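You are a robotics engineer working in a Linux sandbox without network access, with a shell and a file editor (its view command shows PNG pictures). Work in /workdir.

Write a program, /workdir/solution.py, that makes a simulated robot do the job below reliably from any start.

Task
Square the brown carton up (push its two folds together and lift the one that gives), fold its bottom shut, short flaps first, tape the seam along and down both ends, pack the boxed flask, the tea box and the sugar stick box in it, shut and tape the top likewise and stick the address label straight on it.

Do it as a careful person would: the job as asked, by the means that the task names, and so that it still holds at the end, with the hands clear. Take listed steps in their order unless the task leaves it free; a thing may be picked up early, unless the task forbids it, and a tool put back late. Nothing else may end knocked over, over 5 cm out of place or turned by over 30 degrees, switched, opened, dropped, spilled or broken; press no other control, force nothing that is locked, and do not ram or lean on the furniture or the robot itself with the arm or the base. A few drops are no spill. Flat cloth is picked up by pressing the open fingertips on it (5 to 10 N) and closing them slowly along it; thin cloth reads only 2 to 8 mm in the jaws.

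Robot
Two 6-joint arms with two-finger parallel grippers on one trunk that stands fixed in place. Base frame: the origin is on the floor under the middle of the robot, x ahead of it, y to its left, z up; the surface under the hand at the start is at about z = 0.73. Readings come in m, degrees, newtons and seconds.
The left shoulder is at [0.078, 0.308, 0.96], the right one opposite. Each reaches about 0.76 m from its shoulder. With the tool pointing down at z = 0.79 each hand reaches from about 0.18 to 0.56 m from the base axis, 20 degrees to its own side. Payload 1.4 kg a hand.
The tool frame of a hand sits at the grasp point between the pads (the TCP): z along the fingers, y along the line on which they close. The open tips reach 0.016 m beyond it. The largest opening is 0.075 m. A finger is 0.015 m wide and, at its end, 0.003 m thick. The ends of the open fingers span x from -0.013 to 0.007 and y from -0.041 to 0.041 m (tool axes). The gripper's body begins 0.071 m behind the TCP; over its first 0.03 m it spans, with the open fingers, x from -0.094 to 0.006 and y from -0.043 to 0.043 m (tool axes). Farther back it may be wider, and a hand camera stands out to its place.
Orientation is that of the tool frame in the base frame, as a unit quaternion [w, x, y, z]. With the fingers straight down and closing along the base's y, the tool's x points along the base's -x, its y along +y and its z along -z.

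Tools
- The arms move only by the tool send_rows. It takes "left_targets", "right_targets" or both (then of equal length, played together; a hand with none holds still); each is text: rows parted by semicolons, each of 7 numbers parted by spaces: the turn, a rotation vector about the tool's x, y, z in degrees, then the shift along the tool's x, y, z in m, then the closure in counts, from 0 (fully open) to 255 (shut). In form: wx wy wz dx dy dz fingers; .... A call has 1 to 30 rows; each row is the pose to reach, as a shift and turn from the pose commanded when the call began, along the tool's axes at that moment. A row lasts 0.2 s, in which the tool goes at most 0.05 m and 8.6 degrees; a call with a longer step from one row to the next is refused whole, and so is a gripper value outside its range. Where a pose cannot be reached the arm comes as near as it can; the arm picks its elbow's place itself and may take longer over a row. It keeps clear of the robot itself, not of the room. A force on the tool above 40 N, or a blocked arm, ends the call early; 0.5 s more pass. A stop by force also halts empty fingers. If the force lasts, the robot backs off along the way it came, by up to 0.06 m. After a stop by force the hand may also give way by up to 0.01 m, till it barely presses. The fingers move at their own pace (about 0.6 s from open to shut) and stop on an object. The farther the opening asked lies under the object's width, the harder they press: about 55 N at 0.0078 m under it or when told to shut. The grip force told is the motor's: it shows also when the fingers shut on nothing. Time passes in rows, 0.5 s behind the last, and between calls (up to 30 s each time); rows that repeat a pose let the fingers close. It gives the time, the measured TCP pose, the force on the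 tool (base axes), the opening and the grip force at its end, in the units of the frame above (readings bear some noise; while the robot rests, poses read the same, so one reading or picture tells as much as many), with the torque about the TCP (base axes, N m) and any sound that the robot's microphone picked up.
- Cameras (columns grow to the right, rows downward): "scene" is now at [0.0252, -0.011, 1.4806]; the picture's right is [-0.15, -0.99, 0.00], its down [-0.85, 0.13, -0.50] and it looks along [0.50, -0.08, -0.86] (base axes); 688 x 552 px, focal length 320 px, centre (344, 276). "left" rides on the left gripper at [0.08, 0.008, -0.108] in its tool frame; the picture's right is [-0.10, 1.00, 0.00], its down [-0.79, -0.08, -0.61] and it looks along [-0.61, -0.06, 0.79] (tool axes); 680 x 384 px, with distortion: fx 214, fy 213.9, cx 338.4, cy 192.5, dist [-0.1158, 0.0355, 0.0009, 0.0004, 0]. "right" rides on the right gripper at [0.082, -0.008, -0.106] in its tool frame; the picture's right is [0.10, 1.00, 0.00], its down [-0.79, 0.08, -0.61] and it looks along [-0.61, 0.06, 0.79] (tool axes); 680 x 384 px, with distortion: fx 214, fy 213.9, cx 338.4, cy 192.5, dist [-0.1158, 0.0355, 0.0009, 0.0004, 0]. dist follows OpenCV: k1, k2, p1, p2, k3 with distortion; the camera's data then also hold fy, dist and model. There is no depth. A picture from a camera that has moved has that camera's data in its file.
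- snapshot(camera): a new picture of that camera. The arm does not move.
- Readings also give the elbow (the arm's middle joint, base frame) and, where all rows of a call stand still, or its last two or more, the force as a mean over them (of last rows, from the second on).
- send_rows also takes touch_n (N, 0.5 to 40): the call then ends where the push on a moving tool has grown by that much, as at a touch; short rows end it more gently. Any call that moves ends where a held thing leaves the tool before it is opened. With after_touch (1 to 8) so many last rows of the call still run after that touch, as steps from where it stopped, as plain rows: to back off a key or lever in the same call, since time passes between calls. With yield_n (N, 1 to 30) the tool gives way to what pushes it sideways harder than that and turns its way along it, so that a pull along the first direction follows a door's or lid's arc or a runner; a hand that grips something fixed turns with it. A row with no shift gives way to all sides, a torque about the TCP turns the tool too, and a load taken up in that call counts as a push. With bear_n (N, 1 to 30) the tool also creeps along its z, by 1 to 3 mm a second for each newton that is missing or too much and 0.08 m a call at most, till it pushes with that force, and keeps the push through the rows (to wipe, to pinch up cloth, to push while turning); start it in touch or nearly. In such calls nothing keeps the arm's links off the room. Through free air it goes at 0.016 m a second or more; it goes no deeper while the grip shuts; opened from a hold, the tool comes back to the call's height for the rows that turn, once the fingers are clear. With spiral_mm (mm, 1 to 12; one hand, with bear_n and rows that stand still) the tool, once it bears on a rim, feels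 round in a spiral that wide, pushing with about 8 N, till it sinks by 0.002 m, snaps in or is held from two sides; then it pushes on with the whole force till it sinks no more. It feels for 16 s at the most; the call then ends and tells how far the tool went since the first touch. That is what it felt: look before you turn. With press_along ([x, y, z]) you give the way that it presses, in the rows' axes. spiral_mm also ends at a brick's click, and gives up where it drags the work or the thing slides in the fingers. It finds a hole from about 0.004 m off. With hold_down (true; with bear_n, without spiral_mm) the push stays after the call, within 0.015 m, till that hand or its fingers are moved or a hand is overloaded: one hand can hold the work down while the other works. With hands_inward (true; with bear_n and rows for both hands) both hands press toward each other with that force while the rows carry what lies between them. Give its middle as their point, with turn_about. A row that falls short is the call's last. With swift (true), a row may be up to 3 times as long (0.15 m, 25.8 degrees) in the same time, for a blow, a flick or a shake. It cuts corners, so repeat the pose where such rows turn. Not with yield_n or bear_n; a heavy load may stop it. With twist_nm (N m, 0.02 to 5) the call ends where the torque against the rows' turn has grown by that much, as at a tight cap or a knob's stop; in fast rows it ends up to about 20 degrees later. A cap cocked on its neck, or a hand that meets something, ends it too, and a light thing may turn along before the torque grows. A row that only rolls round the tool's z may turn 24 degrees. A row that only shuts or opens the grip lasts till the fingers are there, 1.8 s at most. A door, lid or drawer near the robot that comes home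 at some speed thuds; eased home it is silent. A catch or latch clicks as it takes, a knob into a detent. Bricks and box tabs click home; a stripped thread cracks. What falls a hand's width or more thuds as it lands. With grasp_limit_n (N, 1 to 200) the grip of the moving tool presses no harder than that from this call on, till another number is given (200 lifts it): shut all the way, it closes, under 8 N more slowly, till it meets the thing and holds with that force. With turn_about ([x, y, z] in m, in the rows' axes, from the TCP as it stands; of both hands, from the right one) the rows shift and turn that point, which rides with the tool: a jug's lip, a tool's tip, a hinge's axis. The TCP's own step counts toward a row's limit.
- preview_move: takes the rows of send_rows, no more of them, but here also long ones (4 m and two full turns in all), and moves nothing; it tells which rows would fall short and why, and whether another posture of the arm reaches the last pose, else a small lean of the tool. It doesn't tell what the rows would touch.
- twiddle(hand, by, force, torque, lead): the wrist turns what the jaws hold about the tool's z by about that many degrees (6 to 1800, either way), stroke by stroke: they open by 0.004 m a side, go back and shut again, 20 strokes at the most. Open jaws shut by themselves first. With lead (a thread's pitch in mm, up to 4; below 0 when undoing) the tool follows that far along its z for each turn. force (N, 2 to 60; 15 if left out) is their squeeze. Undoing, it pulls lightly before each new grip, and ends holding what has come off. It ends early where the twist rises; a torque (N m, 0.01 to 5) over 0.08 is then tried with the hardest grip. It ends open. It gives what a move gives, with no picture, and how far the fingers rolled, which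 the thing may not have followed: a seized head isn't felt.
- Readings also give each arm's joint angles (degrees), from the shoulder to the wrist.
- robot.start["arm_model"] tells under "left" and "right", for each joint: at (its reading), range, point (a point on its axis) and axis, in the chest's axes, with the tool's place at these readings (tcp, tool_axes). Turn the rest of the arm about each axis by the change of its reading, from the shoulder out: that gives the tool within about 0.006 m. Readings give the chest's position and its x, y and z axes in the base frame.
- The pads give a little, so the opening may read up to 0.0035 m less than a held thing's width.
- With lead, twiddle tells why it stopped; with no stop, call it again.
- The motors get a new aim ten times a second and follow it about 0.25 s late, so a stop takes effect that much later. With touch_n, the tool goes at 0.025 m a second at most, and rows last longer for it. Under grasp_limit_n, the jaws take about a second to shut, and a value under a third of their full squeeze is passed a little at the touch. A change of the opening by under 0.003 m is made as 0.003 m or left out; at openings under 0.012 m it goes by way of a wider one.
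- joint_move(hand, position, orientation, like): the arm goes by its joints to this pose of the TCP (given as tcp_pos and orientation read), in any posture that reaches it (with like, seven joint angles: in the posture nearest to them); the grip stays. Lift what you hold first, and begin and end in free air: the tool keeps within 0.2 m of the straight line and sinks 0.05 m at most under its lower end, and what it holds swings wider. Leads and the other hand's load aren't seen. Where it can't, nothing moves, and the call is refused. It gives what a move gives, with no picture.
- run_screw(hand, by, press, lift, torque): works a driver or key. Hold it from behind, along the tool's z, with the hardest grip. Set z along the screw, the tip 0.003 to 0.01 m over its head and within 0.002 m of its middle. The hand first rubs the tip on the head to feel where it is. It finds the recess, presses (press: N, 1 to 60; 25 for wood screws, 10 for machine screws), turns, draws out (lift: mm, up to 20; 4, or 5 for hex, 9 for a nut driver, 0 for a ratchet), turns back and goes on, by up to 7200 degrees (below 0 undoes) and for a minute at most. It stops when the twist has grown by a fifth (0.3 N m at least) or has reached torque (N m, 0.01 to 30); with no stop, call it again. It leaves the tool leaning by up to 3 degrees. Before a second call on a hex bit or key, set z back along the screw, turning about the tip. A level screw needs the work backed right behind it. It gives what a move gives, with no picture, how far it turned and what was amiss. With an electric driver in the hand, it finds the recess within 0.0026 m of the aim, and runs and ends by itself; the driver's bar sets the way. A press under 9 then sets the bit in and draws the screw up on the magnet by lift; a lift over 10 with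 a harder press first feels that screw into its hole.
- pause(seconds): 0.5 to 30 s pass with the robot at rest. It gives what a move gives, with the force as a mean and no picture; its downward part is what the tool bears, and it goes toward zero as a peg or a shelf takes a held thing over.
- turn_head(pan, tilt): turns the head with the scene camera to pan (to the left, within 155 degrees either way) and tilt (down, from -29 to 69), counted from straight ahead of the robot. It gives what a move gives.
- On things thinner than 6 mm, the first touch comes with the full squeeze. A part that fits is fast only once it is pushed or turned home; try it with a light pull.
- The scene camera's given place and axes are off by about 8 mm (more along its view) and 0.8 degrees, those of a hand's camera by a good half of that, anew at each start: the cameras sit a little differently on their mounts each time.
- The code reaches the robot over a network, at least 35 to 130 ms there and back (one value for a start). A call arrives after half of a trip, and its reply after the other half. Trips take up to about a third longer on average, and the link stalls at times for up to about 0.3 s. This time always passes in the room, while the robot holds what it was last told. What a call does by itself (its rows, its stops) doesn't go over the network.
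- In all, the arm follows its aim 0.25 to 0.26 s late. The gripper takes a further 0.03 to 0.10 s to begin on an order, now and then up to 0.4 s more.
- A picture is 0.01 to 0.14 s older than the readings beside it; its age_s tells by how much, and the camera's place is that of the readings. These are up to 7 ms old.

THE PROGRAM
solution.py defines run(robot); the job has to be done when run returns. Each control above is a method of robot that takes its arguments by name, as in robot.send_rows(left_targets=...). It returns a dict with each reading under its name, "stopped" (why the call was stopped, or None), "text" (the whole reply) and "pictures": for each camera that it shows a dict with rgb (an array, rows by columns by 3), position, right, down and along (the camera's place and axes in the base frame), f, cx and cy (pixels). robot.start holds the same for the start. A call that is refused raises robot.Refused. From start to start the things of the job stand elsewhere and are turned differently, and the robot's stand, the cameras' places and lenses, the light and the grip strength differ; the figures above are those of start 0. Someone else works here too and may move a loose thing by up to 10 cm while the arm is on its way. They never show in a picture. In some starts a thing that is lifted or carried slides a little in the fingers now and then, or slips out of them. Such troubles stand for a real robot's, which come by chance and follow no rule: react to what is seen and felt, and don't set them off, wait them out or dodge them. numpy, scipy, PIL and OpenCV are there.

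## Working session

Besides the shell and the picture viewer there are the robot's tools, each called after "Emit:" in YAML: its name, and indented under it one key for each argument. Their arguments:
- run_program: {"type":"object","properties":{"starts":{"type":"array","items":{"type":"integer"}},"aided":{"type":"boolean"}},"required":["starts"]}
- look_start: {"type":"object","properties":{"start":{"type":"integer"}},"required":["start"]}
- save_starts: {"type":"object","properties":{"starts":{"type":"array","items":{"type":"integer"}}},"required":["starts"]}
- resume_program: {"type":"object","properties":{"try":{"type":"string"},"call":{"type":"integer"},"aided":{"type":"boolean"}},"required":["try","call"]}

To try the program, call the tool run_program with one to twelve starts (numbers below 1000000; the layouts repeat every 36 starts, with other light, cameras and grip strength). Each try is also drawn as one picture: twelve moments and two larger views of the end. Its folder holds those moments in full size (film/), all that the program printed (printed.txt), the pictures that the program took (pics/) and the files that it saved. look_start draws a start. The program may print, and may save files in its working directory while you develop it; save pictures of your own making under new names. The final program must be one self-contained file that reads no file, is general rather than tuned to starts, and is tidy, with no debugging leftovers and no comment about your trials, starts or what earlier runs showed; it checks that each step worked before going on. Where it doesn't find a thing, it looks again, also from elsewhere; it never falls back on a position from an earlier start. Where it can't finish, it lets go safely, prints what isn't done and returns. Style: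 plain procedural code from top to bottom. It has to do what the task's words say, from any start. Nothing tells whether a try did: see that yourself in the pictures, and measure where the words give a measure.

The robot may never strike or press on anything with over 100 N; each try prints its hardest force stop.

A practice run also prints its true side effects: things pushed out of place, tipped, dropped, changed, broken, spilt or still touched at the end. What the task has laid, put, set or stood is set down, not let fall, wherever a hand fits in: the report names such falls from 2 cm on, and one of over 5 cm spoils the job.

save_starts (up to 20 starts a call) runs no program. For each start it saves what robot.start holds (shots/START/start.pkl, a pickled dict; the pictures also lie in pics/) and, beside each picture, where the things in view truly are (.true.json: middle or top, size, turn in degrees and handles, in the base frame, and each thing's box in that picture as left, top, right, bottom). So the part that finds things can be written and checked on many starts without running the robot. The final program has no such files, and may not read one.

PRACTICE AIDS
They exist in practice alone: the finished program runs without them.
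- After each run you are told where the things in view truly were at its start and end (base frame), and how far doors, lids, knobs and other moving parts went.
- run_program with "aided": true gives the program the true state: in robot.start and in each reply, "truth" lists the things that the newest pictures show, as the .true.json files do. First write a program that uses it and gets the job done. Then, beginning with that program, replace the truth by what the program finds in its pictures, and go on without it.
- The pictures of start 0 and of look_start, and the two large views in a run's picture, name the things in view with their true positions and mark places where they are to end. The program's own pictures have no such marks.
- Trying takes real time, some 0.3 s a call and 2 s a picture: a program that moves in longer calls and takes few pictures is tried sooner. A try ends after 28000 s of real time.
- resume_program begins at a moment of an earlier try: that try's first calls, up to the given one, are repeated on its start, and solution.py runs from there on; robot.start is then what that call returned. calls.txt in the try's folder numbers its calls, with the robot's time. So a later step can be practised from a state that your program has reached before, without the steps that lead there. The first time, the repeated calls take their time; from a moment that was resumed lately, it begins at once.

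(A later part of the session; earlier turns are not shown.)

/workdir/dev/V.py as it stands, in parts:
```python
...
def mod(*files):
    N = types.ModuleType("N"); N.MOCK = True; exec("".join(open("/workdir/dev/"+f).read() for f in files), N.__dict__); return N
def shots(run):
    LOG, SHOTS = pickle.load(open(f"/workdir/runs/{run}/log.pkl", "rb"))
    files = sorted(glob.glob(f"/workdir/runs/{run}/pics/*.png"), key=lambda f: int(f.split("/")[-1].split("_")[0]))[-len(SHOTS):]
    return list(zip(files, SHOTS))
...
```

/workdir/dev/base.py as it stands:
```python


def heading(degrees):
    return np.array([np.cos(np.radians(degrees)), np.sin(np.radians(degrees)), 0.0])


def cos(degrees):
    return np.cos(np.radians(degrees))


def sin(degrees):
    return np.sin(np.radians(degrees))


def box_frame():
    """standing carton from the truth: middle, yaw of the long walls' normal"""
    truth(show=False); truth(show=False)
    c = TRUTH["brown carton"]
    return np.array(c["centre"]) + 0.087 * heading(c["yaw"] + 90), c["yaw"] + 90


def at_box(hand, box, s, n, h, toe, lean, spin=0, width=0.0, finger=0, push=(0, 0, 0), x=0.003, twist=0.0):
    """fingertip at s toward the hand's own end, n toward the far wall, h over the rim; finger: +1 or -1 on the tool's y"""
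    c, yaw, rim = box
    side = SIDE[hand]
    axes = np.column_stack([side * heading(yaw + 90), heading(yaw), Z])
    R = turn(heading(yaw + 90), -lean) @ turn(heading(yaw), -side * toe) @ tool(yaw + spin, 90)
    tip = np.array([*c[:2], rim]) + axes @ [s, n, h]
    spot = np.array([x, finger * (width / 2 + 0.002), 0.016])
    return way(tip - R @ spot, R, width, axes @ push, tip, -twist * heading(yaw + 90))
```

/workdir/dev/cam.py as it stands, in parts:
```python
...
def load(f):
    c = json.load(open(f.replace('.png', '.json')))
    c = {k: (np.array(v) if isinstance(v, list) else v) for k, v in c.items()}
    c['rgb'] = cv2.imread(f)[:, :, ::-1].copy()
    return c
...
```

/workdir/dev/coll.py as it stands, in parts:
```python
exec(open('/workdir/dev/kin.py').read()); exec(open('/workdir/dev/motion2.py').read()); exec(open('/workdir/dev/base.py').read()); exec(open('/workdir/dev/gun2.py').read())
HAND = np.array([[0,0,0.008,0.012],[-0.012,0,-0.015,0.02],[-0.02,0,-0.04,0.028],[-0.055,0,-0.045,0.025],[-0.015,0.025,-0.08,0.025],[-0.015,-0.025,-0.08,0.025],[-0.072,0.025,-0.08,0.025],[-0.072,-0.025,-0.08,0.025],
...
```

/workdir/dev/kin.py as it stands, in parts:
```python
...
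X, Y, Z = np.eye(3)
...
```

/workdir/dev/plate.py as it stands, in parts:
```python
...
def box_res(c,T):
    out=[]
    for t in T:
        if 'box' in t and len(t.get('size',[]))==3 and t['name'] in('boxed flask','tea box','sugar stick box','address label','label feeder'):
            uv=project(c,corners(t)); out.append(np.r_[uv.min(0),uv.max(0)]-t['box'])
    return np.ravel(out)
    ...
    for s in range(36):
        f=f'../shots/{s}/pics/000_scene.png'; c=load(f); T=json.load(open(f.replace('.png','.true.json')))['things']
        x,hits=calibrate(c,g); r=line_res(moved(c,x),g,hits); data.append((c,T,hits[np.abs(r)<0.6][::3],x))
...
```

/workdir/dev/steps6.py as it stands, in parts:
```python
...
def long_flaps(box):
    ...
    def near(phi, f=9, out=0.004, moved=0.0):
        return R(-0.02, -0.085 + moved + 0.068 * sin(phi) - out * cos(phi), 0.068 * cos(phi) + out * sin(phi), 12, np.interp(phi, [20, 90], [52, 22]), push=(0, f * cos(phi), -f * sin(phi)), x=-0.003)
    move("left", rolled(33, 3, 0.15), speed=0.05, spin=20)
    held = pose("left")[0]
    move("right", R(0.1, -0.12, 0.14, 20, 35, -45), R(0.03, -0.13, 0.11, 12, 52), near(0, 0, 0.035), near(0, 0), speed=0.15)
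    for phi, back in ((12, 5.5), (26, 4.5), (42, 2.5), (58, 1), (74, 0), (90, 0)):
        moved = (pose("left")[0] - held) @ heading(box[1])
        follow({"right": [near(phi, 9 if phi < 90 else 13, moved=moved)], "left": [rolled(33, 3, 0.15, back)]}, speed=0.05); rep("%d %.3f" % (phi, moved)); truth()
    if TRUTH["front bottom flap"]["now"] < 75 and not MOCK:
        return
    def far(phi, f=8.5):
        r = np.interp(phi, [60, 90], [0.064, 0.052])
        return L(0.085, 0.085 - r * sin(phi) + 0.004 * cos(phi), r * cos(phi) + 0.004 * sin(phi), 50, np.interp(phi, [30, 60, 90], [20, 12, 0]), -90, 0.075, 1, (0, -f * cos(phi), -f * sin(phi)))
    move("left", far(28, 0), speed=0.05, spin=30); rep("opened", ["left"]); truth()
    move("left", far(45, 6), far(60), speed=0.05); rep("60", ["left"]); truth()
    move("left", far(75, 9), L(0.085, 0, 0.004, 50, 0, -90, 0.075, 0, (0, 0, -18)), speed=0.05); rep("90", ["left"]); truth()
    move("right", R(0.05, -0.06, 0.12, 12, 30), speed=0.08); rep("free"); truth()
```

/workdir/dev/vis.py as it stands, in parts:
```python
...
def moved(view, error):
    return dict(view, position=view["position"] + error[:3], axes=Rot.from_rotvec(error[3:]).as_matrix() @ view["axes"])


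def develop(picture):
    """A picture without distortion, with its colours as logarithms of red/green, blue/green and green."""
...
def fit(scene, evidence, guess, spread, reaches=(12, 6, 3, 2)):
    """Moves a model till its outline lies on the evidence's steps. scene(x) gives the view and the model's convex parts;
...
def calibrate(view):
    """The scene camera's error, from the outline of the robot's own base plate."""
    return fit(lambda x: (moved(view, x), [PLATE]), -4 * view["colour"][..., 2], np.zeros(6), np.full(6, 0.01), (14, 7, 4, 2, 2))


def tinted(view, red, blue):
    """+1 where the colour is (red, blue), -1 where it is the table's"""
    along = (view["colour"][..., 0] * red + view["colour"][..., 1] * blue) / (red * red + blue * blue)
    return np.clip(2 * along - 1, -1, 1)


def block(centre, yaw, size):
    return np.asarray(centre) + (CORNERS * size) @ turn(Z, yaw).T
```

```bash
cd /workdir/dev; cat > t.py <<'EOF'
from V import *
import time
N=mod("kin.py","motion2.py","base.py","vis.py")
COL={"tea box":(-.27,-.46),"sugar stick box":(.63,.07)}
for gam in (1,2.2):
  R=[];Z=[]
  for s in range(36):
    f=f'../shots/{s}/pics/000_scene.png'; T={t['name']:t for t in json.load(open(f.replace('.png','.true.json')))['things']}
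    v=N.develop(load(f)); e,n=N.fit(lambda x: (N.moved(v, x), [N.PLATE]), -4/gam*np.exp(gam*v["colour"][..., 2]), np.zeros(6), np.full(6, 0.01), (14, 7, 4, 2, 2)); v=N.moved(v,e)
    if n<110: continue
    row=[]
    for name,col in COL.items():
        t=T.get(name)
        if not t: row+=[np.nan]*3; continue
        g=np.r_[t['centre'][:2],t['yaw']]
        x,n=N.fit(lambda x:(v,[N.block([x[0],x[1],t['centre'][2]],x[2],t['size'])]),N.tinted(v,*col),g+[.005,-.005,3],np.array([.05,.05,20]))
        row+=list((x-g)*[1000,1000,1]) if n>30 else [np.nan]*3
    R.append(row); Z.append(e)
  R=np.array(R); print(gam,len(R),np.nanmean(R,0).round(1),np.nanstd(R,0).round(1),(np.mean(Z,0)*1000).round(1))
EOF
python t.py
```

```text
1 31 [ 3.3  2.2  0.3  4.5  0.4 -0.1] [1.1 1.1 0.5 1.3 1.3 0.9] [-1.7 -0.3  8.   0.6  0.1 -2.3]
2.2 30 [ 2.4  2.1  0.3  3.8  0.4 -0. ] [1.  0.9 0.5 1.4 1.2 0.9] [-1.3 -0.5  7.2  0.9  0.9 -2.4]
```

```bash
cd /workdir/dev; sed -i 's/^PLATE = .*/PLATE = np.array([[-0.08, -0.428, 0.87], [0.158, -0.428, 0.87], [0.158, 0.428, 0.87], [-0.08, 0.428, 0.87]])/; s/-4 \* view\["colour"\]\[..., 2\]/-2 * np.exp(2 * view["colour"][..., 2])/' vis.py; cat > t.py <<'EOF'
from V import *
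import time
N=mod("kin.py","motion2.py","base.py","vis.py")
COL={"tea box":(-.27,-.46),"sugar stick box":(.63,.07)}
R=[];Z=[]
for s in range(36):
    f=f'../shots/{s}/pics/000_scene.png'; T={t['name']:t for t in json.load(open(f.replace('.png','.true.json')))['things']}
    v=N.develop(load(f)); e,n=N.calibrate(v); v=N.moved(v,e)
    if n<110: continue
    row=[]
    for name,col in COL.items():
        t=T.get(name)
        if not t: row+=[np.nan]*3; continue
        g=np.r_[t['centre'][:2],t['yaw']]
        x,n=N.fit(lambda x:(v,[N.block([x[0],x[1],t['centre'][2]],x[2],t['size'])]),N.tinted(v,*col),g+[.005,-.005,3],np.array([.05,.05,20]))
        row+=list((x-g)*[1000,1000,1]) if n>30 else [np.nan]*3
    R.append(row); Z.append(e)
R=np.array(R); print(len(R),np.nanmean(R,0).round(1),np.nanstd(R,0).round(1),(np.mean(Z,0)*1000).round(1))
for s in (0,3,9,19,27):
    S=shots(f"083_start{s}"); T={}
    for f,(cam,last,seen) in S: T.update(seen)
    v=N.develop(load(S[0][0])); t0=time.time(); e,n=N.calibrate(v); t1=time.time()-t0; v=N.moved(v,e)
    out=f"{s} cal {(e[:3]*1000).round()} {np.degrees(e[3:]).round(2)} n={n} {t1:.2f}s"
    for name,col in COL.items():
        t=T[name]; g=np.r_[t['centre'][:2],t['yaw']]
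        x,n=N.fit(lambda x:(v,[N.block([x[0],x[1],t['centre'][2]],x[2],t['size'])]),N.tinted(v,*col),g+[.01,-.01,5],np.array([.05,.05,20]))
        out+=f" | {((x-g)*[1000,1000,1]).round(1)} {n}"
    t=T['front top flap']; a=T['brown carton inside' if 'brown carton inside' in T else 'inside']['yaw']; c=(np.array(t['centre'])+T['front bottom flap']['centre'])/2
    g=np.r_[(c-0.085*N.heading(a+180))[:2],a]
    x,n=N.fit(lambda x:(v,[N.block([x[0],x[1],0.7365],x[2],[.413,.273,.011])]),N.tinted(v,.38,-.43),g+[.01,-.01,5],np.array([.05,.05,20]))
    print(out+f" | {((x-g)*[1000,1000,1]).round(1)} {n}")
EOF
python t.py
```

```text
30 [-1.1  1.2  0.3  0.1  0.2 -0. ] [1.1 0.8 0.5 1.3 1.  0.9] [-0.9 -1.7  4.1  2.3  3.1 -1.9]
0 cal [ 4. -5. 10.] [ 0.99  0.14 -0.12] n=130 0.03s | [0.9 1.9 1.2] 41 | [ 1.5 -1.2  0.3] 43 | [ 0.5 -1.4  0.9] 154
3 cal [-7.  5. 10.] [0.76 0.12 0.1 ] n=160 0.02s | [-1.8  0.9  0. ] 50 | [-0.9  0.3 -0.8] 39 | [-1.8 -0.4  0.2] 135
9 cal [ 4.  3. 19.] [0.08 0.61 0.62] n=174 0.03s | [-0.4  1.6  1.1] 39 | [ 1.3  2.3 -0.4] 36 | [-0.3 -0.4  0.3] 132
19 cal [ 4. -4.  1.] [-0.09 -0.02 -0.69] n=131 0.02s | [-0.3  0.2 -0.2] 52 | [ 0.9 -2.6  0.8] 42 | [-0.6 -1.4  0.6] 142
27 cal [-12. -11.   9.] [ 0.17  0.39 -0.38] n=140 0.03s | [-0.2  1.3  0.5] 50 | [ 1.8 -0.5  0.5] 44 | [-1.  -2.1  0.1] 152
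```

```bash
cd /workdir; ls dev; wc -l dev/*.py | tail -80
```

```text
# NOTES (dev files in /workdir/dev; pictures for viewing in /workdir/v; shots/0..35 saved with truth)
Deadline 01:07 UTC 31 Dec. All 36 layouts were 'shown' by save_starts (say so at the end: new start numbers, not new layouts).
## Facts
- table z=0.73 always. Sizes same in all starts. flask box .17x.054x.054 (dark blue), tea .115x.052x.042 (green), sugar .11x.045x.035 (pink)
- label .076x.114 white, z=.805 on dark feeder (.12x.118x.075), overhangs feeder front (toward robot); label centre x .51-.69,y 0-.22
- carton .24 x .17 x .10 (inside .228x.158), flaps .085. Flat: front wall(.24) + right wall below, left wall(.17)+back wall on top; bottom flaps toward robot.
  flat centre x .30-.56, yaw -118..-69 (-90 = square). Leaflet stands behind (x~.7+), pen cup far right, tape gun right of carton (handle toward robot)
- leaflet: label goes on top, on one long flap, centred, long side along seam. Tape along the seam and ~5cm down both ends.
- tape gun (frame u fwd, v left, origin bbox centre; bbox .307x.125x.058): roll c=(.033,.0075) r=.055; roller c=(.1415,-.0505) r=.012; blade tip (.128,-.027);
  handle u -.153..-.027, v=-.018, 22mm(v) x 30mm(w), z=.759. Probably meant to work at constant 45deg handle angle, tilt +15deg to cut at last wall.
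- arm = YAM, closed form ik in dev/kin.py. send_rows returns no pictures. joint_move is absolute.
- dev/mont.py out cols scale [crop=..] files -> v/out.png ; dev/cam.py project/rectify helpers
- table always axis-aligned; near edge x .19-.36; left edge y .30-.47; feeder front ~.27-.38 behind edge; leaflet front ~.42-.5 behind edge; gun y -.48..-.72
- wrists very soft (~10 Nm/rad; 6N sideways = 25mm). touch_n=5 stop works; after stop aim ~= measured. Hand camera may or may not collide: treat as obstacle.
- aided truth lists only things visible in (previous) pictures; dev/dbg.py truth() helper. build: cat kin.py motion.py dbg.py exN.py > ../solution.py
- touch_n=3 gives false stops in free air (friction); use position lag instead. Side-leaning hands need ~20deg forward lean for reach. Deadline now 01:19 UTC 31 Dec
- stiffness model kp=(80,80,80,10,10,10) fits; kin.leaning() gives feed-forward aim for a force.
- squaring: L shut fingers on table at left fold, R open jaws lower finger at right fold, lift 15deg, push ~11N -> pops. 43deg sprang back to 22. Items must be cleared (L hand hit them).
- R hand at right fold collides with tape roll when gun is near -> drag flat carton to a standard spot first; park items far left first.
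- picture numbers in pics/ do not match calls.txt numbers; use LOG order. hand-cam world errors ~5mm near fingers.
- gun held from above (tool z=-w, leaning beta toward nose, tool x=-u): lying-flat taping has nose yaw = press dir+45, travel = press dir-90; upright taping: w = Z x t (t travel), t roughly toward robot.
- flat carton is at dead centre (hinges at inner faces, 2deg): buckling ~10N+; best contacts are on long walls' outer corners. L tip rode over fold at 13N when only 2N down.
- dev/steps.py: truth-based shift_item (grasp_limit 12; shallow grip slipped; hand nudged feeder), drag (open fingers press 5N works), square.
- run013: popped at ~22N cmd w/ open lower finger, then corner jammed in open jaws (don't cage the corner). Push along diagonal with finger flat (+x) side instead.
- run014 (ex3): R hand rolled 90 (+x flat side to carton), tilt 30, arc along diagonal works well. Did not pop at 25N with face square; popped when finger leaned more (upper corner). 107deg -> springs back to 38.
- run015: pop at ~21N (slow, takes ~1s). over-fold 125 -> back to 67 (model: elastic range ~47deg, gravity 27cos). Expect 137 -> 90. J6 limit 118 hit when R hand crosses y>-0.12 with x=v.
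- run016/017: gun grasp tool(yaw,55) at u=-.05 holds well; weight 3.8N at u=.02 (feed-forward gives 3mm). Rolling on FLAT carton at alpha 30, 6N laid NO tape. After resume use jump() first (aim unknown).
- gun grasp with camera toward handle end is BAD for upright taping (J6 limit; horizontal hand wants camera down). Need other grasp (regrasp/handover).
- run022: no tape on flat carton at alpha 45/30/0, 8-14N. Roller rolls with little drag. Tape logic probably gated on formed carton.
pitch range by z (rows) and radial distance of TCP from J1 (cols)
           0.20      0.25      0.30      0.35      0.40      0.45      0.50      0.55      0.60      0.65      0.70
0.75    60..150   46..140   34..130   30..120   24..110   18.. 98   12.. 86    6.. 74    0.. 62  -10.. 50  -22.. 36
0.80    54..146   44..136   30..126   22..116   18..108   14.. 98   10.. 86    4.. 74   -2.. 62  -12.. 50  -30.. 36
0.85    44..138   38..128   28..120   16..112   12..102    8.. 94    4.. 82    0.. 70   -6.. 60  -14.. 48  -36.. 34
0.90    30..128   28..120   20..112    8..104    6.. 98    2.. 88    0.. 78   -6.. 68  -10.. 56  -18.. 44  -30.. 32
0.95    22..112   16..108   12..102    0.. 96   -2.. 90   -4.. 84   -6.. 74  -10.. 62  -14.. 52  -22.. 40  -32.. 28
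1.00    14.. 96    4.. 96    2.. 92  -10.. 88  -10.. 82  -10.. 76  -12.. 68  -16.. 56  -20.. 46  -26.. 36  -38.. 24
1.05     8.. 82   -8.. 82  -10.. 82  -18.. 78  -16.. 74  -18.. 68  -18.. 60  -22.. 50  -26.. 40  -32.. 30  -44.. 18
1.10    -2.. 68  -20.. 70  -22.. 70  -26.. 68  -24.. 66  -24.. 60  -26.. 52  -28.. 42  -32.. 34  -38.. 24  -56.. 12
1.15   -14.. 56  -32.. 60  -36.. 60  -34.. 58  -32.. 56  -30.. 50  -32.. 42  -34.. 34  -38.. 26  -44.. 16  -56..  4
V.py
base.py
build.sh
build2.sh
cam.py
cams.pkl
close.py
coll.py
colours.py
dbg.py
dbg2.py
ex1.py
ex10.py
ex11.py
ex12.py
ex13.py
ex14.py
ex15.py
ex16.py
ex17.py
ex18.py
ex19.py
ex2.py
ex20.py
ex21.py
ex22.py
ex23.py
ex24.py
ex25.py
ex26.py
ex27.py
ex28.py
ex29.py
ex3.py
ex30.py
ex31.py
ex32.py
ex33.py
ex34.py
ex35.py
ex36.py
ex37.py
ex38.py
ex39.py
ex4.py
ex40.py
ex41.py
ex5.py
ex6.py
ex7.py
ex8.py
ex9.py
flaps.py
flip.py
gun.py
gun2.py
hold.py
hold2.py
kin.py
label.py
lookat.py
mock.py
mont.py
motion.py
motion2.py
pack.py
plate.py
scan.py
steps.py
steps2.py
steps3.py
steps4.py
steps5.py
steps6.py
t.py
tape.py
truecam.py
vis.py
    20 dev/V.py
    30 dev/base.py
    25 dev/cam.py
    77 dev/close.py
    16 dev/coll.py
    23 dev/colours.py
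    57 dev/dbg.py
    64 dev/dbg2.py
    38 dev/ex1.py
    22 dev/ex10.py
     7 dev/ex11.py
    21 dev/ex12.py
    24 dev/ex13.py
    14 dev/ex14.py
    13 dev/ex15.py
     7 dev/ex16.py
    10 dev/ex17.py
     5 dev/ex18.py
    18 dev/ex19.py
    34 dev/ex2.py
    24 dev/ex20.py
    16 dev/ex21.py
    12 dev/ex22.py
    19 dev/ex23.py
    19 dev/ex24.py
    22 dev/ex25.py
    18 dev/ex26.py
    30 dev/ex27.py
    15 dev/ex28.py
    28 dev/ex29.py
    44 dev/ex3.py
    30 dev/ex30.py
    28 dev/ex31.py
    16 dev/ex32.py
    11 dev/ex33.py
    19 dev/ex34.py
     9 dev/ex35.py
    21 dev/ex36.py
    18 dev/ex37.py
    29 dev/ex38.py
    13 dev/ex39.py
    51 dev/ex4.py
     8 dev/ex40.py
    16 dev/ex41.py
    52 dev/ex5.py
    22 dev/ex6.py
    30 dev/ex7.py
    29 dev/ex8.py
    13 dev/ex9.py
    31 dev/flaps.py
    52 dev/flip.py
    41 dev/gun.py
    53 dev/gun2.py
    23 dev/hold.py
    29 dev/hold2.py
   107 dev/kin.py
    40 dev/label.py
    16 dev/lookat.py
    30 dev/mock.py
    17 dev/mont.py
    97 dev/motion.py
   209 dev/motion2.py
    53 dev/pack.py
    54 dev/plate.py
    24 dev/scan.py
    65 dev/steps.py
    80 dev/steps2.py
    52 dev/steps3.py
    28 dev/steps4.py
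    55 dev/steps5.py
    44 dev/steps6.py
    31 dev/t.py
    60 dev/tape.py
    34 dev/truecam.py
    95 dev/vis.py
  2607 total
```

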